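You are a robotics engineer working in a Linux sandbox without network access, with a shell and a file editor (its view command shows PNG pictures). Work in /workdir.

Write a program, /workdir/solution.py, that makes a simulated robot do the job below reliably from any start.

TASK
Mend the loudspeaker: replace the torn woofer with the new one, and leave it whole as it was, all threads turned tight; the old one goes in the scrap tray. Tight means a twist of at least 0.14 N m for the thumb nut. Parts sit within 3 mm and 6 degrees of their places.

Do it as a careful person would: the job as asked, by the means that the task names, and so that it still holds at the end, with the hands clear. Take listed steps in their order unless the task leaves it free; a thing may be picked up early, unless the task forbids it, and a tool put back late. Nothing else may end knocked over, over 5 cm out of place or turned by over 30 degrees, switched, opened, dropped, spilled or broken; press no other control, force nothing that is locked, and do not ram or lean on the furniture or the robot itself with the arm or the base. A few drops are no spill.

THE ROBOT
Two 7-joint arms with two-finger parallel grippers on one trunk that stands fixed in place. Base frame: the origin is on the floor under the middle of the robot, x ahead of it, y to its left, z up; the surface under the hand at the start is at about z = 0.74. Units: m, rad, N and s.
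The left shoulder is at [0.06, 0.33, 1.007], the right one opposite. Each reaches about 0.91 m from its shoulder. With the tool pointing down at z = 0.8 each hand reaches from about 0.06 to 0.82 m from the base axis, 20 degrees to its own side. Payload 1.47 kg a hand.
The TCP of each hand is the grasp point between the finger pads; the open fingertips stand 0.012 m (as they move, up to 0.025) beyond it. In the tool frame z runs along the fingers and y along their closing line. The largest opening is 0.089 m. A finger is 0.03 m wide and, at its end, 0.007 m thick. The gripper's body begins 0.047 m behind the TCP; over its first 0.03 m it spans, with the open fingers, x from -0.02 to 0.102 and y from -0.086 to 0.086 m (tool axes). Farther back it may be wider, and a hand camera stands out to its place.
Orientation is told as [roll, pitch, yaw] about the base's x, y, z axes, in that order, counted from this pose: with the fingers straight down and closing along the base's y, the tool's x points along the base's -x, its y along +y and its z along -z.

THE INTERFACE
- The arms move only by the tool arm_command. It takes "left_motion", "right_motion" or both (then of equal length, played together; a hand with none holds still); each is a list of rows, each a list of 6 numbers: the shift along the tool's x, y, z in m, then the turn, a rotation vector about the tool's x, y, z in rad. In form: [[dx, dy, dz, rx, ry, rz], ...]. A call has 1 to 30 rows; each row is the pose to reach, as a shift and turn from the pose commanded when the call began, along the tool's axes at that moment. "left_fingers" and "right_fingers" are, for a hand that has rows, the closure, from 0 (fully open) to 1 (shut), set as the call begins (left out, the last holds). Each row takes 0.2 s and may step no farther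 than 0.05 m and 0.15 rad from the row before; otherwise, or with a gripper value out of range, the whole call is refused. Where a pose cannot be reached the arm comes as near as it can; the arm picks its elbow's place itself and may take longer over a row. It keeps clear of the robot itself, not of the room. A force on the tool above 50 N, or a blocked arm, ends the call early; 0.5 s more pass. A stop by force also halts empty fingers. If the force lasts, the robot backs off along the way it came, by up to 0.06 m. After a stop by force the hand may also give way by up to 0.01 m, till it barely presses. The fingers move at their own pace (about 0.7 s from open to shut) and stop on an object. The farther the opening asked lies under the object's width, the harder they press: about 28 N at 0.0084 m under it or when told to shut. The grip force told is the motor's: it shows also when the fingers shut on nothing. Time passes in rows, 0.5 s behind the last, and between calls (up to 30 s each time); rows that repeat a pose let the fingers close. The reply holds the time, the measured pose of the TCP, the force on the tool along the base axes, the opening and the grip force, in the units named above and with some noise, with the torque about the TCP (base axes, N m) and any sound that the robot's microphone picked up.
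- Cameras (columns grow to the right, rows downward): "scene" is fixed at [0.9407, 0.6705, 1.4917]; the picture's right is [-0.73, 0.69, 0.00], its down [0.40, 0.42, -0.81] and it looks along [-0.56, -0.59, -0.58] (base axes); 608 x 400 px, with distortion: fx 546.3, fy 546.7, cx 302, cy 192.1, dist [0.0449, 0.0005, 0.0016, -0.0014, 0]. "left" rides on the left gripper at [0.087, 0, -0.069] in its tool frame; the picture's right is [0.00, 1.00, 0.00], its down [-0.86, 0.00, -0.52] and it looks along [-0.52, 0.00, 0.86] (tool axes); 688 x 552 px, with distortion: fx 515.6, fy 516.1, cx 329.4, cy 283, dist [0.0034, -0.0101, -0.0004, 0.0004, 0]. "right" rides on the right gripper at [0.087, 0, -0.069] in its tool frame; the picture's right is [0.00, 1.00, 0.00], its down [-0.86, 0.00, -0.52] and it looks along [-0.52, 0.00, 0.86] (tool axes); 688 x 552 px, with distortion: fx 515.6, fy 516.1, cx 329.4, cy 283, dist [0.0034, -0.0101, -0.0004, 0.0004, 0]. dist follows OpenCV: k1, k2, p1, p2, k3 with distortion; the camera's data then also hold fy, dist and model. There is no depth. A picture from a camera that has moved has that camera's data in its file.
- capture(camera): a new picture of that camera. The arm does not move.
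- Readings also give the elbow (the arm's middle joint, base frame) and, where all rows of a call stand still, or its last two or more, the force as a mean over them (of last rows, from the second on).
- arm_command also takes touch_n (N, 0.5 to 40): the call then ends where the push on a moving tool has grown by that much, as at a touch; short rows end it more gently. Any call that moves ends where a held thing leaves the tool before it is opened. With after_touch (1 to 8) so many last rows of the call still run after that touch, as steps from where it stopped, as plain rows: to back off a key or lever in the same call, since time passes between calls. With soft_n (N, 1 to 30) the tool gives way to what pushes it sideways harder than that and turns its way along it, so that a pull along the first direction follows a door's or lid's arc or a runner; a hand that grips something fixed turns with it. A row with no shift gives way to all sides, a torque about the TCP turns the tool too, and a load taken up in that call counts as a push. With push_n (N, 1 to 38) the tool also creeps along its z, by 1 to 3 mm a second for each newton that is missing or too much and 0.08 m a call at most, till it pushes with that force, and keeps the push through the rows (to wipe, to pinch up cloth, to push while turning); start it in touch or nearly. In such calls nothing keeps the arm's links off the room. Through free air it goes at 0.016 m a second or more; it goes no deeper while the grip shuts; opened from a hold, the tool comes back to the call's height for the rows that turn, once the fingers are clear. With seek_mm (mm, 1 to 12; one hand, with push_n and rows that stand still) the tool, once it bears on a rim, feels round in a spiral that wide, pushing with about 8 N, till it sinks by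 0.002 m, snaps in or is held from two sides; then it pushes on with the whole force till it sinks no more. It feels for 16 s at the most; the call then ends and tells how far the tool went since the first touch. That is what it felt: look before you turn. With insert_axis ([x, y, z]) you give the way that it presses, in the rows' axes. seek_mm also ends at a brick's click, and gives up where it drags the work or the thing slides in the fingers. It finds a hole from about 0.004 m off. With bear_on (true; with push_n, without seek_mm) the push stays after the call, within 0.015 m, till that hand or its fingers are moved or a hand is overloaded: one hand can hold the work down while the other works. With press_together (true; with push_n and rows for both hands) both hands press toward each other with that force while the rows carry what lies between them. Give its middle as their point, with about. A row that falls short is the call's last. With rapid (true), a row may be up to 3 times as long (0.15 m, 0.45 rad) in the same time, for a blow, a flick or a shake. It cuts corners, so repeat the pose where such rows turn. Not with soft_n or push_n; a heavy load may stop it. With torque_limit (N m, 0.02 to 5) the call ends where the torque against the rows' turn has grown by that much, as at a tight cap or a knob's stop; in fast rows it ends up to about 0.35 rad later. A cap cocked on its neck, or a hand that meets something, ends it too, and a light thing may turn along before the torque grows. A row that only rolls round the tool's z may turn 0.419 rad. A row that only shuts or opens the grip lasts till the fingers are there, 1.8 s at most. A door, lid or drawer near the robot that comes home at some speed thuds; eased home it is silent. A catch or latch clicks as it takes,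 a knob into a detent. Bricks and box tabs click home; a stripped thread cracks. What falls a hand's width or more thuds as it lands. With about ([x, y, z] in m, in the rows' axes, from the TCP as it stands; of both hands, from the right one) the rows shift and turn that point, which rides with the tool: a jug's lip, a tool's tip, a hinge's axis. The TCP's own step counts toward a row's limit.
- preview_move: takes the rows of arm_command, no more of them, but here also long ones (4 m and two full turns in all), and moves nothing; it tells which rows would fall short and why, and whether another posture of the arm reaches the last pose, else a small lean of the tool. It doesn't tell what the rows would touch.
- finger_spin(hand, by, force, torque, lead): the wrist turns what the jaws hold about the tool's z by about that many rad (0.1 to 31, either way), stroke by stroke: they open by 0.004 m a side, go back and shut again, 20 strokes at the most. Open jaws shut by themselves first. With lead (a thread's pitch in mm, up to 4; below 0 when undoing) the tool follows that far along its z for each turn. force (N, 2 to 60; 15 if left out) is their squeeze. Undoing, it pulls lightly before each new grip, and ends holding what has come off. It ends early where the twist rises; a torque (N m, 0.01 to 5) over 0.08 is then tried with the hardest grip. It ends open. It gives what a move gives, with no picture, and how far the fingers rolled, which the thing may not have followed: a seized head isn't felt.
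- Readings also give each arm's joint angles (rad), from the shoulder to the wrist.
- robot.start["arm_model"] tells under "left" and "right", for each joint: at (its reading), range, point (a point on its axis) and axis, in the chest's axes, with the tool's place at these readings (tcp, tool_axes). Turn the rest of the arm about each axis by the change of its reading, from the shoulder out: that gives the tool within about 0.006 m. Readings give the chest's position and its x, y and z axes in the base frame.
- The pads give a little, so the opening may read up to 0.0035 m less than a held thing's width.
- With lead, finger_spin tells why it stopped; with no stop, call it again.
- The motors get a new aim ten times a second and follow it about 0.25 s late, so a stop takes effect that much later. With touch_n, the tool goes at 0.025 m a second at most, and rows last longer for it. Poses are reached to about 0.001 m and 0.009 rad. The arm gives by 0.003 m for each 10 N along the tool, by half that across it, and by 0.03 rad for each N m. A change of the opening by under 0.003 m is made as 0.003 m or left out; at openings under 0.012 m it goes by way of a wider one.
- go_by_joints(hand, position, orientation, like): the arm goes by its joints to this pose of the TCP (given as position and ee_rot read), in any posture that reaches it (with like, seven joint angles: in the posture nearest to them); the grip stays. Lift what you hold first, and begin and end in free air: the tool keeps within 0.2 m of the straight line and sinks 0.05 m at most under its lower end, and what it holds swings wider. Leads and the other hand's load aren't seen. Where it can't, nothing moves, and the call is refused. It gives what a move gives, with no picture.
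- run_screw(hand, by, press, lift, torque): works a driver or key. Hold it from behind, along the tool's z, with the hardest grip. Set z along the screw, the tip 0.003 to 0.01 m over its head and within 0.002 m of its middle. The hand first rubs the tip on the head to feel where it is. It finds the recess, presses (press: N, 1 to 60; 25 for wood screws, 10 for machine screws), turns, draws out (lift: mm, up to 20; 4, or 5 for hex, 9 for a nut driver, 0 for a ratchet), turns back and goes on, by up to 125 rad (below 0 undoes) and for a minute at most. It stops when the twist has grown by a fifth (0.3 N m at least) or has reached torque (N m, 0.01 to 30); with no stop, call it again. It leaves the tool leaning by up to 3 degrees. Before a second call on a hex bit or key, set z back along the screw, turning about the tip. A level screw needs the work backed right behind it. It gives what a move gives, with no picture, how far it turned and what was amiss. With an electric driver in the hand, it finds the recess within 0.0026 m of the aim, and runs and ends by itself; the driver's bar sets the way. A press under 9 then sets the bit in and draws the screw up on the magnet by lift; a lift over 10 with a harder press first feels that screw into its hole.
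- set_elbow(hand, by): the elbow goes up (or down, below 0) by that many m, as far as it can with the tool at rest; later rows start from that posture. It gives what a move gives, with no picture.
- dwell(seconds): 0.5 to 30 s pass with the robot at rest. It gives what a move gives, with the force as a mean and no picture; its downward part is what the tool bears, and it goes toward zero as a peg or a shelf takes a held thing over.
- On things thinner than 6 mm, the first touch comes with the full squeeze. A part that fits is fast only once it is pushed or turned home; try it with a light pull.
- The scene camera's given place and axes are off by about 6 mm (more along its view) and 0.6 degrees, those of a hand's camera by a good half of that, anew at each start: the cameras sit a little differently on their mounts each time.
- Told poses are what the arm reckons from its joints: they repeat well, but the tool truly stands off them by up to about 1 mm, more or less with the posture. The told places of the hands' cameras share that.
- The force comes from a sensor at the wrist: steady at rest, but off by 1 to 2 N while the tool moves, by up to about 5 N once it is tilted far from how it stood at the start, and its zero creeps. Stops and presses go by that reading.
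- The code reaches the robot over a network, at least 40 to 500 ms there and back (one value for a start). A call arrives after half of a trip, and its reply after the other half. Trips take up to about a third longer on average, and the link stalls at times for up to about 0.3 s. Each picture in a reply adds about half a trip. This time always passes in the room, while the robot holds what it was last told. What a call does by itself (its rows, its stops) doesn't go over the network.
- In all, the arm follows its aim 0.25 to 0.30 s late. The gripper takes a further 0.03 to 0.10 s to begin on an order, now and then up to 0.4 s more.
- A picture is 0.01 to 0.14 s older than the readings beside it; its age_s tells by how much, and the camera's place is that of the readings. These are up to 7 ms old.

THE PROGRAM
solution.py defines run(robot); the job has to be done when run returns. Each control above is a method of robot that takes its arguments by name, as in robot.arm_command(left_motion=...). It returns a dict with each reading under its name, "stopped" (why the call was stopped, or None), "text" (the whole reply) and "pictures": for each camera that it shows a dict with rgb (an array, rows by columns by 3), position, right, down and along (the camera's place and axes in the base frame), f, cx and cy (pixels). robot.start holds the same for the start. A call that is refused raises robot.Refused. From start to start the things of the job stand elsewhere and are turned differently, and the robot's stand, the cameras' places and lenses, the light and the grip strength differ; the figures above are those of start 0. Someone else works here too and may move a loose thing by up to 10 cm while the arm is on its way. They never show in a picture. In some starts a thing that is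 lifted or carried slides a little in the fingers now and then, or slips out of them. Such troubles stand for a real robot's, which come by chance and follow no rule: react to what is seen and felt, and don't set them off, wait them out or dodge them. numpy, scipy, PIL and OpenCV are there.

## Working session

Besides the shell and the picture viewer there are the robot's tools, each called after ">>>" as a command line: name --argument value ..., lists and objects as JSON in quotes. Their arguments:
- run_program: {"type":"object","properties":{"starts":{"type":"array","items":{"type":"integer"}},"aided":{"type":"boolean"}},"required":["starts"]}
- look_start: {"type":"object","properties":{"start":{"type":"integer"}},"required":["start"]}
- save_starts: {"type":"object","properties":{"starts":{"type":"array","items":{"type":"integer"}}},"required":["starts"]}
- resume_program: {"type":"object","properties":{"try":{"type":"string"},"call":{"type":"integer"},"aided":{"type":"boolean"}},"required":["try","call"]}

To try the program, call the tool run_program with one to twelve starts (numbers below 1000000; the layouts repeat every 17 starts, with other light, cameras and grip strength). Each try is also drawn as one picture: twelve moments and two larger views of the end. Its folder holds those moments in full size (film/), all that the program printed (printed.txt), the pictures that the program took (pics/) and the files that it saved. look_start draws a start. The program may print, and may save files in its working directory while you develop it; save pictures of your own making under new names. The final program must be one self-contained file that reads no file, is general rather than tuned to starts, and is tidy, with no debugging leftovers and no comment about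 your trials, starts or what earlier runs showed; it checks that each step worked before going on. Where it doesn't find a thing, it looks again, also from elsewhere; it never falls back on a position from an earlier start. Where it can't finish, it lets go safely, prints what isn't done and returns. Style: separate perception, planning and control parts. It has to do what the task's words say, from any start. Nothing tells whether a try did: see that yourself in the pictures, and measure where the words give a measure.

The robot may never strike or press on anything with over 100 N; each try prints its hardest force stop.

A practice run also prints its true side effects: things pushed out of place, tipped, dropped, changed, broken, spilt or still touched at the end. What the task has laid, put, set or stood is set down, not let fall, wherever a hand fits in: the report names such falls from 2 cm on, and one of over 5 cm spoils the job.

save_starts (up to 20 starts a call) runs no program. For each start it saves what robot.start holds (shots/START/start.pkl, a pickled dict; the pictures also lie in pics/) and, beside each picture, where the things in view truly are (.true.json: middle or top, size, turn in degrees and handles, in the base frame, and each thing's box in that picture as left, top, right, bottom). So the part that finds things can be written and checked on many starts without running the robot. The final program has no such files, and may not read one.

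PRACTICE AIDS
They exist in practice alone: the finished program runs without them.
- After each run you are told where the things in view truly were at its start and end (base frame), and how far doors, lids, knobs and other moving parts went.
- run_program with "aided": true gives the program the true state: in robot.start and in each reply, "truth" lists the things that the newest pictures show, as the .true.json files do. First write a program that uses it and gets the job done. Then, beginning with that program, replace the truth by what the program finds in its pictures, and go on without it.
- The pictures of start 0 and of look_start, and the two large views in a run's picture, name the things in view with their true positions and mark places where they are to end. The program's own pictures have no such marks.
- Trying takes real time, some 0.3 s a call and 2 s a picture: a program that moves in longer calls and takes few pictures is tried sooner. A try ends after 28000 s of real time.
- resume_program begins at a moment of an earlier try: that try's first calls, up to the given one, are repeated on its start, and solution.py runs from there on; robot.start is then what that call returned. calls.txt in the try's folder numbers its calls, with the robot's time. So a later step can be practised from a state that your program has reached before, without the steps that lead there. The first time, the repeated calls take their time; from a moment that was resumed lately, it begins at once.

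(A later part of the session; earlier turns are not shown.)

```bash
cd /workdir && cat src/a_head.py src/b_see.py
```

```text
"""Replace a loudspeaker's torn woofer with the new one.

The file has three parts: perception (edge models of the parts, fitted to the
pictures), planning (reach, wrist angles, places to put things) and control
(moves of one arm, and the job's steps built from them).
"""
from collections import namedtuple
from functools import partial

import cv2
import numpy as np
from scipy.spatial.transform import Rotation

UP = np.array([0.0, 0.0, 1.0])
THIRDS = np.radians([0.0, 120.0, 240.0])


def heading(angle):
    return np.array([np.cos(angle), np.sin(angle), 0.0])


def wrap(angle, period=2 * np.pi):
    return (angle + period / 2) % period - period / 2


def turn(vector):
    return Rotation.from_rotvec(vector).as_matrix()


def at_height(point, z):
    return np.array([point[0], point[1], z])


def apart(a, b):
    """Distance of two points as seen from above."""
    return float(np.hypot(a[0] - b[0], a[1] - b[1]))


def outside(dx, dy):
    """Distance from a rectangle, given how far a point lies beyond its sides (below 0: inside it)."""
    return np.hypot(np.maximum(dx, 0), np.maximum(dy, 0)) + np.minimum(np.maximum(dx, dy), 0)


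class Pose(namedtuple("Pose", "p R")):
    """A place p and axes R."""

    @staticmethod
    def level(point, yaw=0.0):
        return Pose(np.array(point, float), turn(yaw * UP))

    def __matmul__(self, other):
        return Pose(self.p + self.R @ other.p, self.R @ other.R)

    def inverse(self):
        return Pose(-self.R.T @ self.p, self.R.T)

    def point(self, local):
        return self.p + np.asarray(local, float) @ self.R.T

    def nudged(self, step):
        """Shifted along its own axes by step[:3] and turned about them by step[3:]."""
        return self @ Pose(np.array(step[:3], float), turn(step[3:]))

    def lifted(self, height):
        """Shifted along its own z."""
        return self.shifted(height * self.R[:, 2])

    def shifted(self, step):
        return Pose(self.p + step, self.R)

    @property
    def yaw(self):
        return float(np.arctan2(self.R[1, 0], self.R[0, 0]))

    @property
    def tilt(self):
        return float(np.arccos(np.clip(self.R[2, 2], -1, 1)))


# --------------------------------------------------------------------------
# The parts
#
# The cabinet's frame lies in its baffle, on the woofer's axis, with x toward
# the tweeter. The frames of woofer, guard and nut lie in their seating faces.
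# --------------------------------------------------------------------------

TABLE_Z = 0.74
CABINET_HEIGHT = 0.122
CABINET_BACK, CABINET_FRONT, CABINET_SIDE = -0.083, 0.167, 0.0775
EAR_RADIUS = 0.062
STUDS = np.array([EAR_RADIUS * heading(a) for a in THIRDS])
STUD_HEIGHT = 0.013
FLANGE = 0.004              # thickness of a woofer's flange
WOOFER_DEPTH = 0.056        # from the flange down to the magnet's foot
KNOB_TOP = 0.037
NUT_SEAT = 0.006            # a tight nut's foot, over the baffle
NUT_LOOSE = 0.012           # the foot of a nut that only rests on its stud
NUT_HEIGHT = 0.018
TRAY_FLOOR, TRAY_HALF = 0.004, 0.09
PITCH = 0.001
LYING, UPTURNED = 0.55, 2.6     # the tilts from which a part counts as such


def arc(radius, z, count, centre=(0, 0), span=(0, 2 * np.pi), wall=0.0):
    """Edge points as rows of place, outward normal and the height of the wall below them."""
    angles = span[0] + (span[1] - span[0]) * (np.arange(count) + 0.5) / count
    normals = np.array([heading(a) for a in angles])
    return np.c_[at_height(centre, z) + radius * normals, normals, np.full(count, wall)]


def rectangle(back, front, side, z, pitch=0.009):
    corners = np.array([[front, -side, z], [front, side, z], [back, side, z], [back, -side, z]])
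    rows = []
    for a, b in zip(corners, np.roll(corners, -1, axis=0)):
        length = np.linalg.norm(b - a)
        along = (b - a) / length
        for s in np.linspace(0.015, length - 0.015, int(length / pitch)):
            rows.append(np.r_[a + s * along, np.cross(along, UP), 0.0])
    return np.array(rows)


def eared_rim(z, wall):
    rim = [arc(0.0565, z, 20, span=(a + 0.22, a + 1.87), wall=wall) for a in THIRDS]
    ears = [arc(0.009, z, 12, stud, (a - 1.9, a + 1.9), wall) for a, stud in zip(THIRDS, STUDS)]
    return np.vstack(rim + ears)


def raised(edges, z):
    return edges + np.r_[z * UP, np.zeros(4)]


BOX_EDGES = np.vstack([rectangle(-0.0823, 0.166, 0.0768, -0.0027),
                       arc(0.0307, 0.002, 36, (0.1192, 0), wall=0.002)])
STUD_EDGES = arc(0.0021, STUD_HEIGHT, 16)
WOOFER_EDGES = np.vstack([eared_rim(0.0036, 0.0036), arc(0.0418, 0.0032, 60)])
RING_EDGES = np.vstack([arc(0.0496, 0.0017, 54), eared_rim(0.0017, 0.0)])
KNOB_EDGES = arc(0.0109, 0.0363, 24)
SPOKE_EDGES = np.array([np.r_[r * heading(a) + 0.021 * UP, heading(a + np.pi / 2), 0.0]
                        for a in THIRDS + np.pi / 3 for r in (0.017, 0.019, 0.027, 0.029, 0.031, 0.033)])
NUT_EDGES = np.vstack([arc(0.0101, 0.0174, 32), arc(0.0105, 0.0166, 24, wall=0.0095)])
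LOUDSPEAKER_EDGES = np.vstack([BOX_EDGES, raised(RING_EDGES[:114], FLANGE), raised(KNOB_EDGES, FLANGE)])


class Part(namedtuple("Part", "name edges plane period grip width")):
    """A kind of thing.

    plane is the height at which most of its edges lie, period the turn after which it looks the
    same, grip the TCP's height over its frame when it is held, width the opening in that grip.
    """

    @property
    def eared(self):
        return self.period == THIRDS[1]

    def spread(self, rise, lean=0.0):
        """How far a fit may move it, along and about its own axes."""
        return np.array([0.01, 0.01, rise, lean, lean, 0.1 * (self.period > 0)])

    def turned_like(self, pose, yaw):
        """Of the poses in which it looks the same as in this one, that nearest to the yaw."""
        return pose.nudged([0, 0, 0, 0, 0, yaw - pose.yaw + wrap(pose.yaw - yaw, self.period or 1e-9)])


NEW_WOOFER = Part("new woofer", WOOFER_EDGES, 0.003, THIRDS[1], 0.026, 0.0236)
OLD_WOOFER = NEW_WOOFER._replace(name="torn woofer")
GUARD = Part("guard", np.vstack([RING_EDGES, KNOB_EDGES]), 0.0017, THIRDS[1], 0.0518, 0.0226)
NUT = Part("thumb nut", NUT_EDGES, 0.0174, 0.0, 0.032, 0.0212)
NUTS = [NUT._replace(name=f"{which} thumb nut") for which in ("first", "second", "third")]
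SCRAP_TRAY = Part("scrap tray", rectangle(-0.089, 0.089, 0.089, 0.024), 0.024, np.pi / 2, None, None)
CABINET = Part("cabinet", BOX_EDGES, 0.0, 2 * np.pi, None, None)
LOUDSPEAKER = CABINET._replace(edges=LOUDSPEAKER_EDGES)


def from_cabinet(cabinet, points):
    """How far points lie outside the cabinet's outline (below 0: inside it)."""
    local = cabinet.inverse().point(points)
    along = np.maximum(CABINET_BACK - local[..., 0], local[..., 0] - CABINET_FRONT)
    return outside(along, np.abs(local[..., 1]) - CABINET_SIDE)


# --------------------------------------------------------------------------
# Perception
# --------------------------------------------------------------------------

HAND_CAMERA = Pose(np.array([0.087, 0.0, -0.069]),
                   np.array([[0, 1, 0], [-0.857, 0, -0.516], [-0.516, 0, 0.857]]).T)
MOUNT_SPREAD = np.r_[[0.003] * 3, [0.006] * 3]
ANY_WAY = np.array([0.01, 0.01, 0.01, 0.1, 0.1, 0.1])
PADS = 0.02                 # how far beyond the TCP the pads pinch

# A part as found: its pose, how well the picture's edges agree (0 to 1), the share in view.
Sighting = namedtuple("Sighting", "pose agreement share")


def fingertip(opening):
    """How far the fingertips stand beyond the TCP."""
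    return 0.025 - 0.013 * (max(opening - 0.025, 0) / 0.064) ** 2


def slants(tones, floor):
    """Per pixel, the direction of the edge as a doubled angle, damped where it is faint."""
    gx = cv2.Sobel(tones, cv2.CV_32F, 1, 0, scale=0.125)
    gy = cv2.Sobel(tones, cv2.CV_32F, 0, 1, scale=0.125)
    xx, yy, xy = (gx * gx).sum(2), (gy * gy).sum(2), (gx * gy).sum(2)
    return np.dstack([xx - yy, 2 * xy]) / (xx + yy + floor ** 2)[..., None]


def doubled(normals):
    x, y = normals[..., 0], normals[..., 1]
    return np.stack([x * x - y * y, 2 * x * y], -1)


def sample(image, pixels):
    return cv2.remap(image, pixels.astype(np.float32), None, cv2.INTER_LINEAR)


class Picture:
    """A picture with its camera. `mount` corrects the camera's told pose."""

    def __init__(self, shot, mount=None, opening=None):
        self.shot = shot
        self.mount = np.zeros(6) if mount is None else mount
        u, _, vt = np.linalg.svd(np.array([shot["right"], shot["down"], shot["along"]], float).T)
        self.told = Pose(np.array(shot["position"], float), u @ vt)
        logs = np.log(cv2.GaussianBlur(shot["rgb"].astype(np.float32), (0, 0), 0.9) + 20)
        red, green, blue = cv2.split(logs)
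        self.tones = np.dstack([logs.mean(2), red - blue, green - (red + blue) / 2])
        self.slants = slants(self.tones, 0.015)
        self.clear = np.ones(logs.shape[:2], np.uint8)
        if opening is not None:
            self._hide_fingers(opening)

    def _hide_fingers(self, opening):
        tip = fingertip(opening)
        finger = np.array([[0.012, 0, tip], [0.012, 0.007, tip], [-0.014, 0, tip],
                           [-0.016, 0, tip - 0.03], [-0.016, 0, -0.03], [0.012, 0.016, tip - 0.04],
                           [0.012, 0.022, tip - 0.06]]) + [0, opening / 2, 0]
        for side in (-1, 1):
            pixels = self._lens(HAND_CAMERA.nudged(self.mount).inverse().point(finger * [1, side, 1]))
            cv2.fillConvexPoly(self.clear, cv2.convexHull(pixels.round().astype(np.int32)), 0)
        self.clear = cv2.erode(self.clear, np.ones((13, 13), np.uint8))

    def _lens(self, points):
        shot = self.shot
        k1, k2, p1, p2, k3 = shot.get("dist", np.zeros(5))
        depth = np.maximum(points[..., 2], 1e-4)
        x, y = (np.clip(points[..., i] / depth, -1.5, 1.5) for i in (0, 1))
        r = x * x + y * y
        u = x * k + 2 * p1 * x * y + p2 * (r + 2 * x * x)
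        v = y * k + p1 * (r + 2 * y * y) + 2 * p2 * x * y
        return np.stack([shot["cx"] + shot["f"] * u, shot["cy"] + shot.get("fy", shot["f"]) * v], -1)

    def camera(self, mount=None):
        return self.told.nudged(self.mount if mount is None else mount)

    def project(self, points, mount=None):
        return self._lens(self.camera(mount).inverse().point(points))

    def rays(self, pitch):
        """The directions in which a grid of its pixels looks."""
        rows, columns = np.mgrid[:self.clear.shape[0]:pitch, :self.clear.shape[1]:pitch].reshape(2, -1)
        rays = np.c_[columns - self.shot["cx"], rows - self.shot["cy"], np.full(len(rows), self.shot["f"])]
        return rays @ self.told.R.T / np.linalg.norm(rays, axis=1, keepdims=True)

    def in_view(self, pixels):
        return sample(self.clear, pixels) > 0

    def colours(self, points):
        """The colours at those of the points that are in view."""
        pixels = self.project(points)[None]
        return sample(self.shot["rgb"], pixels)[self.in_view(pixels)].astype(float)

    def from_above(self, centre, half, grain):
        """The tones of a level square round centre (columns along x, rows along y), and what of it is in view."""
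        steps = grain * np.arange(-round(half / grain), round(half / grain) + 1)
        x, y = np.meshgrid(steps, steps)
        pixels = self.project(centre + np.dstack([x, y, 0 * x]))
        blur = 0.4 * grain * self.shot["f"] / np.linalg.norm(self.told.p - centre)
        return sample(cv2.GaussianBlur(self.tones, (0, 0), blur), pixels), self.in_view(pixels)

    def trace(self, edges, pose):
        """Where the edges should show: their points in the part's frame, pixels and pixel normals."""
        facing = ((pose.inverse().point(self.camera().p) - edges[:, :3]) * edges[:, 3:6]).sum(1) > 0
        points = edges[:, :3] - np.outer(facing * edges[:, 6], UP)
        pixels = self.project(pose.point(points))
        along = self.project(pose.point(points + 1e-4 * np.cross(UP, edges[:, 3:6]))) - pixels
        along /= np.linalg.norm(along, axis=1, keepdims=True) + 1e-12
        return points, pixels, along[:, ::-1] * [1, -1]

    def nearest_edges(self, pixels, normals, reach):
        """The best edge within reach along each normal, and a weight for it."""
        steps = np.arange(-reach - 1, reach + 1.01, 0.5)
        line = pixels[:, None] + normals[:, None] * steps[None, :, None]
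        along = (normals[:, ::-1] * [1, -1])[:, None]
        profile = sum(sample(self.tones, line + k * along) for k in (-1.5, 0, 1.5)) / 3
        slope, steps = np.linalg.norm(profile[:, 2:] - profile[:, :-2], axis=2), steps[2:-2]
        before, here, after = slope[:, :-2], slope[:, 1:-1], slope[:, 2:]
        merit = here * (here >= before) * (here > after) * np.exp(-(steps / reach) ** 2)
        best = np.arange(len(pixels)), merit.argmax(1)
        a, b, c = before[best], here[best], after[best]
        offset = steps[best[1]] + 0.25 * (a - c) / np.minimum(a - 2 * b + c, -1e-6)
        found = (merit[best] > 0) & self.in_view(line).all(1)
        return pixels + normals * (found * offset)[:, None], found * b * b / (b * b + 0.03 ** 2)


def judge(pictures, edges, pose):
    marks = []
    for picture in pictures:
        _, pixels, normals = picture.trace(edges, pose)
        agree = (sample(picture.slants, pixels[None])[0] * doubled(normals)).sum(1)
        marks.extend(agree[picture.in_view(pixels[None])[0]])
    return Sighting(pose, float(np.mean(marks)) if marks else 0.0, len(marks) / len(edges) / len(pictures))


def narrowing(reach):
    """Search widths in pixels, from reach down."""
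    return [3, 3] if reach <= 3 else [reach] + narrowing(int(0.7 * reach))


def refine(pictures, edges, guess, spread, reaches, calibrate=False):
    """Fit the edges to the pictures. With calibrate, the mount that they share is fitted too."""
    spread = np.r_[spread, MOUNT_SPREAD * calibrate]
    free = np.flatnonzero(spread)
    state = np.r_[np.zeros(6), pictures[0].mount]
    for reach in reaches:
        matches = []
        for picture in pictures:
            points, pixels, normals = picture.trace(edges, guess.nudged(state[:6]))
            matches.append((picture, points, normals, *picture.nearest_edges(pixels, normals, reach)))

        def misses(x):
            pose = guess.nudged(x[:6])
            return np.concatenate([((picture.project(pose.point(points), x[6:]) - found) * normals).sum(1)
                                   for picture, points, normals, found, _ in matches])

        miss, trust = misses(state), np.concatenate([match[-1] for match in matches])
        slopes = np.array([(misses(state + 1e-5 * np.eye(12)[i]) - miss) / 1e-5 for i in free]).T
        prior, step = spread[free] ** -2.0, np.zeros(len(free))
        for _ in range(6):
            weight = trust / (1 + (4 * (miss + slopes @ step) / reach) ** 2) / (reach / 2) ** 2
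            step = np.linalg.solve(slopes.T @ (slopes * weight[:, None]) + np.diag(prior),
                                   -slopes.T @ (weight * miss) - prior * state[free])
        state[free] += step
        for picture in pictures:
            picture.mount = state[6:].copy()
    return judge(pictures, edges, guess.nudged(state[:6]))


def candidates(picture, part, centre, radius, count):
    """Level poses at centre's height, within radius of it, where the part's flat edges show best.

    Also tells by about how many pixels they may be off.
    """
    edges = part.edges[np.abs(part.edges[:, 2] - part.plane) < 0.007]
    extent = np.hypot(edges[:, 0], edges[:, 1]).max()
    pixel = np.linalg.norm(picture.told.p - centre) / picture.shot["f"]
    grain = max(pixel, extent / 60, radius / 160)
    span, margin = round(radius / grain), round(extent / grain) + 1
    tones, seen = picture.from_above(centre + part.plane * UP, (span + margin) * grain, grain)
    field = slants(tones, 0.02) * cv2.erode(seen.astype(np.uint8), np.ones((5, 5), np.uint8))[..., None]
    field = cv2.GaussianBlur(field, (0, 0), 0.8)
    best = np.full((2 * span + 1,) * 2, -np.inf)
    best_yaw = np.zeros_like(best)
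    for yaw in np.linspace(0, part.period, int(part.period / 0.06) + 1, endpoint=False):
        spin = turn(yaw * UP)
        columns, rows = ((edges[:, :3] @ spin.T)[:, :2] / grain).round().astype(int).T + margin
        template = np.zeros((2 * margin + 1, 2 * margin + 1, 2), np.float32)
        np.add.at(template, (rows, columns), doubled(edges[:, 3:6] @ spin.T))
        score = cv2.matchTemplate(field, template, cv2.TM_CCORR)
        best_yaw[score > best] = yaw
        best = np.maximum(best, score)
    poses = []
    for _ in range(count):
        row, column = np.unravel_index(best.argmax(), best.shape)
        poses.append(Pose.level(centre + grain * np.array([column - span, row - span, 0]), best_yaw[row, column]))
        cv2.circle(best, (int(column), int(row)), max(3, margin // 3), -1e9, -1)
    return poses, max(5, round(2.5 * grain / pixel))


def hue_shares(picture, pose, radii, z):
    """Of a ring on a part: the shares that are yellow and red."""
    rgb = picture.colours(pose.point(np.vstack([arc(r, z, 24)[:, :3] for r in radii])))
    if len(rgb) == 0:
        return 0.0, 0.0
    red, green, blue = rgb.T
    return np.mean((blue < 0.5 * green) & (green > 0.5 * red)), np.mean((green < 0.5 * red) & (blue > 0.6 * green))


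def is_brass(rgb):
    red, green, blue = np.moveaxis(np.asarray(rgb, float), -1, 0)
    return (blue < 0.48 * red) & (blue < 0.7 * green) & (green < 0.95 * red)


def looks_like(picture, part, pose):
    """Tell the part from others of a like outline."""
    if part is GUARD:
        spokes, knob = (judge([picture], edges, pose).agreement for edges in (SPOKE_EDGES, KNOB_EDGES))
        return spokes > 0.45 if pose.tilt > UPTURNED else spokes > 0.15 and knob > 0.45
    if part is NEW_WOOFER:
        return hue_shares(picture, pose, (0.03, 0.037), 0.0)[0] > 0.5
    if part is OLD_WOOFER:
        return hue_shares(picture, pose, (0.03, 0.037), 0.0)[0] < 0.2
    if part is SCRAP_TRAY:
        return hue_shares(picture, pose, (0.06, 0.075), TRAY_FLOOR)[1] > 0.4
    if part in NUTS:
        top = picture.colours(pose.point(arc(0.007, NUT_HEIGHT, 24)[:, :3]))
        glare = (top[:, 0] > 245) & (top[:, 2] < 235)
        return (is_brass(top) | glare).sum() > 0.5 * len(top)
    return True


def ranked(sightings):
    return sorted((s for s in sightings if s.share > 0.35), key=lambda s: -s.agreement * s.share ** 0.5)


def detect(picture, part, centre, radius):
    """Sightings of the part at about centre's height and within radius of it, the best first."""
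    guesses, reach = candidates(picture, part, centre, radius, 4)
    found = ranked(refine([picture], part.edges, guess, part.spread(0.002), narrowing(reach)) for guess in guesses)
    return [s for s in found if looks_like(picture, part, s.pose)]


def detect_fallen(picture, part, attitudes):
    """Sightings of a woofer or the guard anywhere in the picture, in one of the attitudes (a height and a tilt).

    Its round rims are looked for first; they look the same however it is turned about its axis.
    """
    rims = part.edges[np.hypot(part.edges[:, 0], part.edges[:, 1]) < 0.0566]
    field = slants(cv2.GaussianBlur(picture.tones, (0, 0), 2.0), 0.01) * picture.clear[..., None]
    field = cv2.GaussianBlur(field, (0, 0), 1.5)
    rays, guesses = picture.rays(6), []
    for z, tilt in attitudes:
        for angle in np.linspace(0, 2 * np.pi, int(24 * np.sin(tilt)) + 1, endpoint=False):
            axes = turn(tilt * heading(angle))
            facing = rays[(rays[:, 2] < -0.4) & (np.sign(axes[2, 2]) * rays @ axes[:, 2] < -0.3)]
            if len(facing) == 0:
                continue
            places = picture.told.p + facing * (z - picture.told.p[2]) / facing[:, 2:]
            points = places[:, None] + rims[::4, :3] @ axes.T
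            pixels = picture.project(points)
            along = picture.project(points + 1e-4 * np.cross(UP, rims[::4, 3:6]) @ axes.T) - pixels
            along /= np.linalg.norm(along, axis=2, keepdims=True) + 1e-12
            score = -(sample(field, pixels) * doubled(along)).sum(2).mean(1)
            guesses.append((score.max(), Pose(places[score.argmax()], axes)))
    found = []
    for _, guess in sorted(guesses, key=lambda guess: -guess[0])[:20]:
        guess = refine([picture], rims, guess, 2 * ANY_WAY * [1, 1, 1, 1, 1, 0], narrowing(10)).pose
        guess = max((guess.nudged([0, 0, 0, 0, 0, angle]) for angle in np.arange(0, part.period, 0.07)),
                    key=lambda pose: judge([picture], part.edges, pose).agreement)
        found.append(refine([picture], part.edges, guess, ANY_WAY, narrowing(6)))
    return [s for s in ranked(found) if looks_like(picture, part, s.pose)]


def recognise(pictures, part, lead, levels, others=()):
    """The part's pose near the lead, as the pictures show it together, or None.

    It is looked for at the lead's height and then at the levels, and is not at one of the others.
    """
    spread = part.spread(0.004, 0.05 * part.eared)
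    for z in [lead.p[2]] + [z for z in levels if abs(z - lead.p[2]) > 0.004]:
        centre = at_height(lead.p, z)
        guesses = [s.pose for picture in pictures for s in detect(picture, part, centre, 0.04)[:3]]
        if part.eared and lead.tilt > 0.1 and z == lead.p[2]:
            guesses += [s.pose for picture in pictures for s in detect_fallen(picture, part, [(z, lead.tilt)])[:2]]
        guesses.append(Pose(centre, lead.R))
        rough = [refine(pictures, part.edges, guess, spread, narrowing(12)) for guess in guesses]
        for found in (refine(pictures, part.edges, s.pose, spread, narrowing(6)) for s in ranked(rough)):
            if (found.agreement > (0.72 if part.eared else 0.6) and all(apart(found.pose.p, other) > 0.012 for other in others)
                    and any(looks_like(picture, part, found.pose) for picture in pictures)):
                return found.pose
    return None


def nut_on_stud(pictures, stud):
    """The pose of the nut on this stud, or None."""
    guesses = [Pose.level(stud + foot * UP) for foot in (NUT_SEAT, NUT_LOOSE)]
    for found in ranked(refine(pictures, NUT.edges, guess, NUT.spread(0.003), narrowing(8)) for guess in guesses):
        if found.agreement > 0.55 and apart(found.pose.p, stud) < 0.004:
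            return found.pose
    return None


def cabinet_exactly(pictures, pose):
    """The cabinet's pose, sharpened by the tips of its studs or the nuts on them."""
    offsets = []
    for stud in pose.point(STUDS):
        tip = refine(pictures, STUD_EDGES, Pose.level(stud), NUT.spread(0.0003) * [0.2, 0.2, 1, 0, 0, 0], narrowing(4))
        found = nut_on_stud(pictures, stud) or (tip.pose if tip.agreement > 0.5 else Pose.level(stud))
        offsets.append(at_height(found.p - stud, 0.0))
    return pose.shifted(np.median(offsets, axis=0))


def pose_in_hand(picture, part, hand, expected):
    """The best sighting of a held part, which may have slid or swung between the pads.

    Of a nut, the one view tells only how far down it sits.
    """
    spread = np.array([0.0001, 0.0001, 0.004, 0, 0, 0]) if part in NUTS else ANY_WAY
    best = refine([picture], part.edges, expected, spread, narrowing(6))
    if best.agreement > 0.8:
        return best
    pads = hand.nudged([0, 0, -PADS, 0, 0, 0])
    grasp = pads.inverse() @ expected
    swings = [0] if part in NUTS else np.radians(np.arange(-63, 64, 7))
    others = ranked(refine([picture], part.edges, pads.nudged([0, 0, -down, 0, swing, 0]) @ grasp, spread, narrowing(9))
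                    for swing in swings for down in (0, 0.003, 0.006, 0.009))
    return others[0] if others and others[0].agreement > best.agreement + 0.08 else best


class TableMap:
    """Where round the cabinet the pictures have shown bare table top."""

    HALF, GRAIN = 0.5, 0.005

    def __init__(self, cabinet):
        self.cabinet = cabinet
        self.centre = cabinet.p - CABINET_HEIGHT * UP
        steps = self.GRAIN * np.arange(-round(self.HALF / self.GRAIN), round(self.HALF / self.GRAIN) + 1)
        x, y = np.meshgrid(steps, steps)
        self.points = self.centre + np.dstack([x, y, 0 * x])
        self.bare = np.zeros(x.shape, bool)

    def add(self, picture):
        """Bare table is coloured like the ground beside the cabinet, and joined to it without an edge."""
        tones, seen = picture.from_above(self.centre, self.HALF, self.GRAIN)
        gap = from_cabinet(self.cabinet, self.points)
        beside = seen & (gap > 0.03) & (gap < 0.2) & (self.points[..., 0] > self.centre[0])
        if beside.sum() < 200:
            return
        lighter = beside & (tones[..., 0] >= np.median(tones[beside][:, 0]))
        alike = (np.abs(tones - np.median(tones[lighter], axis=0)) < [0.5, 0.15, 0.07]).all(2)
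        even = cv2.morphologyEx(tones[..., 0], cv2.MORPH_GRADIENT, np.ones((3, 3))) < 0.14
        _, patches = cv2.connectedComponents((seen & alike & even).astype(np.uint8), connectivity=4)
        self.bare |= (patches > 0) & np.isin(patches, patches[beside])

    def clear_places(self, radius):
        """The points that have nothing but bare table within radius."""
        bare = cv2.medianBlur(np.pad(self.bare, 2).astype(np.uint8), 3)
        return self.points[cv2.distanceTransform(bare, cv2.DIST_L2, 5)[2:-2, 2:-2] * self.GRAIN > radius]
```

```bash
cd /workdir && cat src/c_plan.py src/d_arm.py
```

```text
# --------------------------------------------------------------------------
# Planning
#
# A hand's pose has its origin in the TCP, z up along the fingers, y along
# their closing line and x pointing away from the hand's camera.
# --------------------------------------------------------------------------

SHOULDER = np.array([0.06, 0.33, 1.007])
STRETCH = 0.643             # the farthest that the wrist is taken from the shoulder
NEAREST = 0.25              # the nearest that the TCP is brought to it
WRIST_LIMIT = 2.8
CRUISE = 0.118              # height over the baffle at which the empty hand travels
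NUT_REACH = 0.692           # how far from the shoulder a nut can be worked on
SLANT = 0.73                # of the fingers over the table when they take the guard by an ear
PARKING = np.array([[x, side * y, 0.0] for x, y in ((-0.062, 0.056), (0.078, 0.040), (0.145, 0.055), (0.11, 0.058))
                    for side in (-1, 1)])


def bearing(point):
    return float(np.arctan2(point[1] - SHOULDER[1], point[0] - SHOULDER[0]))


def wrist_angle(hand):
    """The hand's turn from the way it stands with the wrist in the middle of its range."""
    return wrap(hand.yaw - bearing(hand.p) - np.pi)


def upright_hand(point, wrist=0.0):
    return Pose.level(point, bearing(point) + np.pi + wrist)


def slack(hand):
    """How much farther the arm could stretch at this pose of the hand."""
    x, y, z = hand.lifted(0.247).inverse().point(SHOULDER)
    return STRETCH - np.hypot(np.hypot(x, y) - 0.076, z)


def within_reach(hand, extra=0.0):
    for _ in range(5):
        outward = min(slack(hand) + extra, 0) + max(NEAREST - apart(hand.p, SHOULDER), 0)
        hand = hand.shifted(outward * heading(bearing(hand.p)))
    return hand


def viewing_pose(point, height, wrist):
    """The hand, height over the point, placed so that the point shows in the middle of its picture."""
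    hand = upright_hand(point + height * UP, wrist)
    return within_reach(hand.nudged([0.087 - 0.445 * (height + 0.069), 0, 0, 0, 0, 0]))


def viewing_wrists(pose):
    """The wrist angles for two views of a part: from its sides, or more from its face if it lies or is far off."""
    if LYING < pose.tilt < UPTURNED:
        middle = np.arctan2(pose.R[1, 2], pose.R[0, 2]) - bearing(pose.p)
        return [float(np.clip(wrap(middle + side), -2.5, 2.5)) for side in (-0.7, 0.7)]
    return [-2.3, 2.3] if apart(pose.p, SHOULDER) > 0.76 else [-1.3, 1.3]


def line(start, end, stride, spin):
    """Poses from start to end, turning by spin about the vertical."""
    lean = Rotation.from_matrix(start.R.T @ turn(-spin * UP) @ end.R).as_rotvec()
    count = int(max(np.linalg.norm(end.p - start.p) / stride, (abs(spin) + np.linalg.norm(lean)) / 0.14)) + 1
    return [Pose(start.p + t * (end.p - start.p), turn(t * spin * UP) @ start.R @ turn(t * lean))
            for t in np.arange(1, count + 1) / count]


def grip_pose(part, pose, spin, lean=0.0):
    """The hand on a part, turned by spin about the part's axis and leaning away from its camera."""
    pinch = pose.nudged([0, 0, part.grip - PADS, 0, 0, spin]).nudged([0, 0, 0, 0, lean, 0])
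    return pinch.nudged([-0.012 * lean, 0, PADS, 0, 0, 0])


def reaching_lean(part, point, margin):
    """The least that the hand must lean to reach a part that stands at the point, or None."""
    for lean in (0.0, 0.25, 0.4, 0.5, 0.6, 0.7):
        hand = grip_pose(part, upright_hand(point), 0.0, lean)
        if min(slack(hand), slack(hand.shifted(0.035 * UP))) > margin:
            return lean
    return None


def body_room(hand, cabinet):
    """The gap between the gripper's body and the cabinet with what stands on it."""
    outline = hand.point([[x, y, z] for x in (-0.11, -0.045, 0.025) for y in (-0.07, 0, 0.07) for z in (0.047, 0.14)])
    over = outline[:, 2] - cabinet.p[2] - FLANGE - KNOB_TOP
    return np.maximum(from_cabinet(cabinet, outline), np.where(over > 0, 1.0, -1.0)).min()


def finger_room(hand, obstacles):
    """The gap between the fingers, opened for a nut, and round obstacles given as (middle, radius)."""
    gaps = [1.0]
    for middle, radius in obstacles:
        x, y, _ = np.abs(hand.inverse().point(middle))
        gaps.append(outside(x - 0.015, y - 0.024) - radius)
    return min(gaps)


def awkwardness(hand, cabinet):
    wrist = abs(wrist_angle(hand))
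    return wrist + 20 * max(wrist - 2.2, 0) + 200 * max(0.02 - body_room(hand, cabinet), 0)


def strain(hand, cabinet):
    """As awkwardness, for a pose that may also be out of reach."""
    return awkwardness(hand, cabinet) + 1000 * max(-slack(hand), 0)


def ear_spin(part, pose, target, cabinet, lean=0.0):
    """The best of the three grips that have one of the part's ears toward the hand's camera."""
    return min(THIRDS + np.pi, key=lambda spin: sum(awkwardness(grip_pose(part, place, spin, lean), cabinet)
                                                    for place in (pose, target) if place is not None))


def standing_pose(point, hold, cabinet):
    """The level pose at the point in which a held part is best put down."""
    return min((Pose.level(point, yaw) for yaw in np.radians(np.arange(0, 360, 5))),
               key=lambda pose: strain(pose @ hold.inverse(), cabinet))


def lying_grips(part, pose, cabinet):
    """Spin and lean of the grips on a part that lies on its side, the best first.

    The fingers close along a level line, and the hand stands more upright than the part.
    """
    uphill = np.arctan2(pose.R[2, 1], pose.R[2, 0])
    grips = [(uphill, lean) for lean in (0.3, 0.6, 0.9, 1.2)] + [(uphill + np.pi, -lean) for lean in (0.3, 0.6)]

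    def cost(grip):
        hand = grip_pose(part, pose, *grip)
        return strain(hand.lifted(0.04), cabinet) + strain(hand, cabinet) + 8 * hand.tilt ** 2 + 4 * grip[1] ** 2
    return sorted(grips, key=cost)


def slanting_hand(ear, toward, side):
    """The hand with one finger over an ear of the guard and one under it, slanting down along the heading toward.

    side, 1 or -1, tells where its camera is.
    """
    hand = Pose.level(ear, toward + np.pi).nudged([0, 0, 0, 0, np.pi / 2 - SLANT, 0])
    return hand.nudged([0, 0, 0.01, 0, 0, side * np.pi / 2])


def turning_plan(guard, place, cabinet):
    """The camera's side, the hand on an ear of the upturned guard, and its pose where it leaves that ear."""
    def cost(hand):
        askew = wrap(np.arctan2(-hand.R[1, 2], -hand.R[0, 2]) - bearing(hand.p))
        return 4 * askew ** 2 + strain(hand, cabinet) + strain(hand.lifted(0.05), cabinet)

    plans = []
    for side in (-1, 1):
        takes = []
        for ear in guard.point(STUDS):
            inward = np.arctan2(guard.p[1] - ear[1], guard.p[0] - ear[0])
            takes += [slanting_hand(ear, inward + angle, side) for angle in (-0.4, 0.0, 0.4)]
        leaves = [slanting_hand(place - EAR_RADIUS * heading(toward) + KNOB_TOP * UP, toward, -side)
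                  for toward in bearing(place) + np.linspace(-1.2, 1.2, 9)]
        plans.append((side, min(takes, key=cost), min(leaves, key=cost)))
    return min(plans, key=lambda plan: cost(plan[1]) + cost(plan[2]))


def nut_yaw(point, wrist, cabinet, obstacles):
    """The hand's yaw for a nut at point: clear of all obstacles, and otherwise near the wrist angle given."""
    def cost(angle):
        hand = upright_hand(point + NUT.grip * UP, angle)
        room = min(finger_room(hand, obstacles), body_room(hand, cabinet) - 0.01)
        return abs(angle - wrist) + 1000 * max(0.006 - room, 0)
    return upright_hand(point, min(np.linspace(-2.3, 2.3, 47), key=cost)).yaw


def stroke_range(middle, radial, way):
    """Start and length of the longest wrist stroke on a nut, turning left (way 1) or right (way -1).

    middle is the yaw with the wrist in the middle of its range. The fingers come down
    on both sides of the nut along the guard's rim, where its wires leave room for them.
    """
    starts = middle - way * np.linspace(WRIST_LIMIT, 0, 60)
    start = starts[np.abs(np.cos(starts - radial)) > 0.8][0]
    return start, middle + way * WRIST_LIMIT - start


def parking_places(cabinet, point, others):
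    """The free places for a nut on the baffle, the nearest to the point first."""
    places = [place for place in cabinet.point(PARKING)
              if apart(place, SHOULDER) < NUT_REACH + 0.005 and all(apart(place, other) > 0.032 for other in others)]
    return sorted(places, key=lambda place: apart(place, point))


def is_parked(cabinet, point):
    """Whether a nut stands on the baffle, safe from its edges and clear of guard and woofer."""
    return (from_cabinet(cabinet, point) < -0.009 and apart(point, cabinet.p) > 0.073
            and all(apart(point, stud) > 0.024 for stud in cabinet.point(STUDS)))


def way_round(cabinet, start, end):
    """Points for a nut's foot from over start to over end that keep beside the guard, not over it."""
    a, b = (cabinet.inverse().point(point) for point in (start, end))
    first = np.arctan2(a[1], a[0])
    sweep = wrap(np.arctan2(b[1], b[0]) - first)
    short = abs(sweep) < 0.7 and apart(start, end) < 0.06
    height = STUD_HEIGHT + 0.005 if short else NUT_LOOSE + NUT_HEIGHT + 0.005
    shares = np.linspace(0, 1, int(abs(sweep) / 0.7) + 2)
    radii = (1 - shares) * np.hypot(*a[:2]) + shares * np.hypot(*b[:2])
    return [cabinet.point(radius * heading(first + share * sweep) + height * UP) for share, radius in zip(shares, radii)]


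def table_place(table, nearest_x):
    """The free place on the table that is nearest to the cabinet, or None."""
    places = table.clear_places(0.085)
    ranges = np.linalg.norm((places - SHOULDER)[:, :2], axis=1)
    fine = (from_cabinet(table.cabinet, places) > 0.125) & (places[:, 0] > nearest_x) & (ranges > 0.3) & (ranges < 0.7)
    costs = np.linalg.norm(places - table.centre, axis=1) + 2 * np.maximum(ranges - 0.64, 0)
    return places[fine][costs[fine].argmin()] if fine.any() else None


def scrap_plan(tray, margin):
    """Where the old woofer is to stand in the tray, and how far the hand must lean to reach that place."""
    middle = tray.p + (TRAY_FLOOR + WOOFER_DEPTH) * UP
    for short, most_lean in ((0.0, 0.6), (0.02, 0.6), (0.04, 0.7)):
        place = middle - short * heading(bearing(middle))
        lean = reaching_lean(OLD_WOOFER, place, margin)
        if lean is not None and lean <= most_lean:
            return place, lean
    return None, None


def sits_at(part, pose, seat):
    """Whether a woofer or the guard is down on its studs."""
    return (apart(pose.p, seat.p) < 0.0025 and abs(pose.p[2] - seat.p[2]) < 0.002 and pose.tilt < 0.04
            and abs(wrap(pose.yaw - seat.yaw, part.period)) < 0.06)


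def stands_in(tray, woofer):
    x, y, z = tray.inverse().point(woofer.p)
    return max(abs(x), abs(y)) < TRAY_HALF - 0.035 and z < TRAY_FLOOR + WOOFER_DEPTH + 0.008


# --------------------------------------------------------------------------
# Control: one arm
# --------------------------------------------------------------------------

TOOL_AXES = np.diag([-1.0, 1.0, -1.0])      # between the hand's axes and the tool's, either way
OPEN = 0.089
STILL = np.zeros(6)
WRIST_SHARE = 0.94          # of a turn of the hand; the rest of the arm does the remainder

# A held part, its pose in the hand's frame, and the step from its fitted pose to its true one.
Load = namedtuple("Load", "part hold bias")


class Trouble(Exception):
    """A step did not go as planned."""


class Arm:
    def __init__(self, robot, side):
        self.robot, self.side = robot, side
        self.mount = np.zeros(6)
        self.load = None
        self._read(robot.start)
        self.aim = self.pose

    def _read(self, reply):
        mine = {key.split("_", 1)[1]: value for key, value in reply.items() if key.startswith(self.side + "_")}
        self.pose = Pose(np.array(mine["position"]), Rotation.from_euler("xyz", mine["ee_rot"]).as_matrix())
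        self.elbow = np.array(mine["elbow"])
        self.twist = mine["moment"][2]
        self.opening = mine["grip_width"]
        self.wrist = mine["joint angles"][6]
        self.stopped = reply["stopped"]

    def call(self, control, aim=None, **arguments):
        """Run one of the robot's controls; aim is the pose that it commands if it runs to its end."""
        try:
            reply = getattr(self.robot, control)(**arguments)
        except self.robot.Refused as refusal:
            raise Trouble(f"the robot refused a move ({refusal})") from None
        self._read(reply)
        short = "out of reach" in reply["text"]
        astray = aim is None or np.linalg.norm(aim.p - self.pose.p) > 0.004
        self.aim = self.pose if astray or short or self.stopped else aim
        if self.load and self.opening < self.load.part.width / 2:
            raise Trouble(f"the {self.load.part.name} slipped out of the fingers")
        if short and astray:
            raise Trouble("a pose was out of reach")

    def play(self, rows, opening=None, **options):
        """Run rows given in the hand's axes. Tells whether a stop that was asked for ended them."""
        arguments = {self.side + "_motion": [(np.reshape(row, (2, 3)) @ TOOL_AXES).ravel().tolist() for row in rows]}
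        if opening is not None:
            arguments[self.side + "_fingers"] = 1 - opening / OPEN
        self.call("arm_command", None if "push_n" in options else self.aim.nudged(rows[-1]), **arguments, **options)
        if self.stopped and not options:
            raise Trouble(f"the arm was {self.stopped}")
        return bool(self.stopped)

    def follow(self, poses, opening=None, **options):
        for first in range(0, len(poses), 22):
            steps = [self.aim.inverse() @ pose for pose in poses[first:first + 22]]
            rows = [np.r_[step.p, Rotation.from_matrix(step.R).as_rotvec()] for step in steps]
            if self.play(rows, opening, **options):
                return True
        return False

    def middle_yaw(self, point):
        """The hand's yaw at the point with the wrist in the middle of its range."""
        return self.aim.yaw + wrap(bearing(point) - bearing(self.aim.p)) - self.wrist / WRIST_SHARE

    def path(self, target, stride):
        """The straight way to the target, turning the way that keeps the wrist in its range."""
        spin, middle = wrap(target.yaw - self.aim.yaw), self.middle_yaw(target.p)
        if abs(spin) > 0.2:
            spin = middle + wrap(target.yaw - middle) - self.aim.yaw
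        return line(self.aim, target, stride, spin)

    def move(self, target, stride=0.02, **options):
        return self.follow(self.path(target, stride), **options)

    def feel(self, target, force, stride=0.001):
        """Go toward the target till something is touched. Tells whether it was."""
        return self.move(target, stride=stride, touch_n=force)

    def settle(self, target):
        """Go to a target close by, and take out what is left of the miss."""
        for gain in (1.0, 0.8, 0.6, 0.5):
            miss = target.p - self.pose.p
            twist = Rotation.from_matrix(target.R @ self.pose.R.T).as_rotvec()
            if np.linalg.norm(miss * [1, 1, 0.5]) < 0.0005 and np.linalg.norm(twist) < 0.012:
                break
            self.move(Pose(self.aim.p + gain * miss, turn(gain * twist) @ self.aim.R))
        self.aim = target

    def fingers(self, opening):
        self.play([STILL], opening)

    def grip(self, part):
        self.fingers(0.0)
        if abs(self.opening - part.width) > 0.004:
            raise Trouble(f"the fingers did not shut on the {part.name}")

    def elbow_swing(self):
        """How far the elbow has strayed from the upright plane through shoulder and hand."""
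        return abs((self.elbow - SHOULDER) @ heading(bearing(self.pose.p) + np.pi / 2))

    def straighten(self, point):
        """Take the hand to the point in the posture that leaves the wrist its whole range."""
        hand = upright_hand(point)
        self.call("go_by_joints", hand, hand=self.side, position=[float(value) for value in point],
                  orientation=[0.0, 0.0, hand.yaw], like=[-bearing(point), 0.1, 0.0, 1.8, 0.0, 1.2, 0.0])

    def picture(self):
        shot = self.robot.capture(camera=self.side)["pictures"][self.side]
        return Picture(shot, self.mount, self.opening)
```

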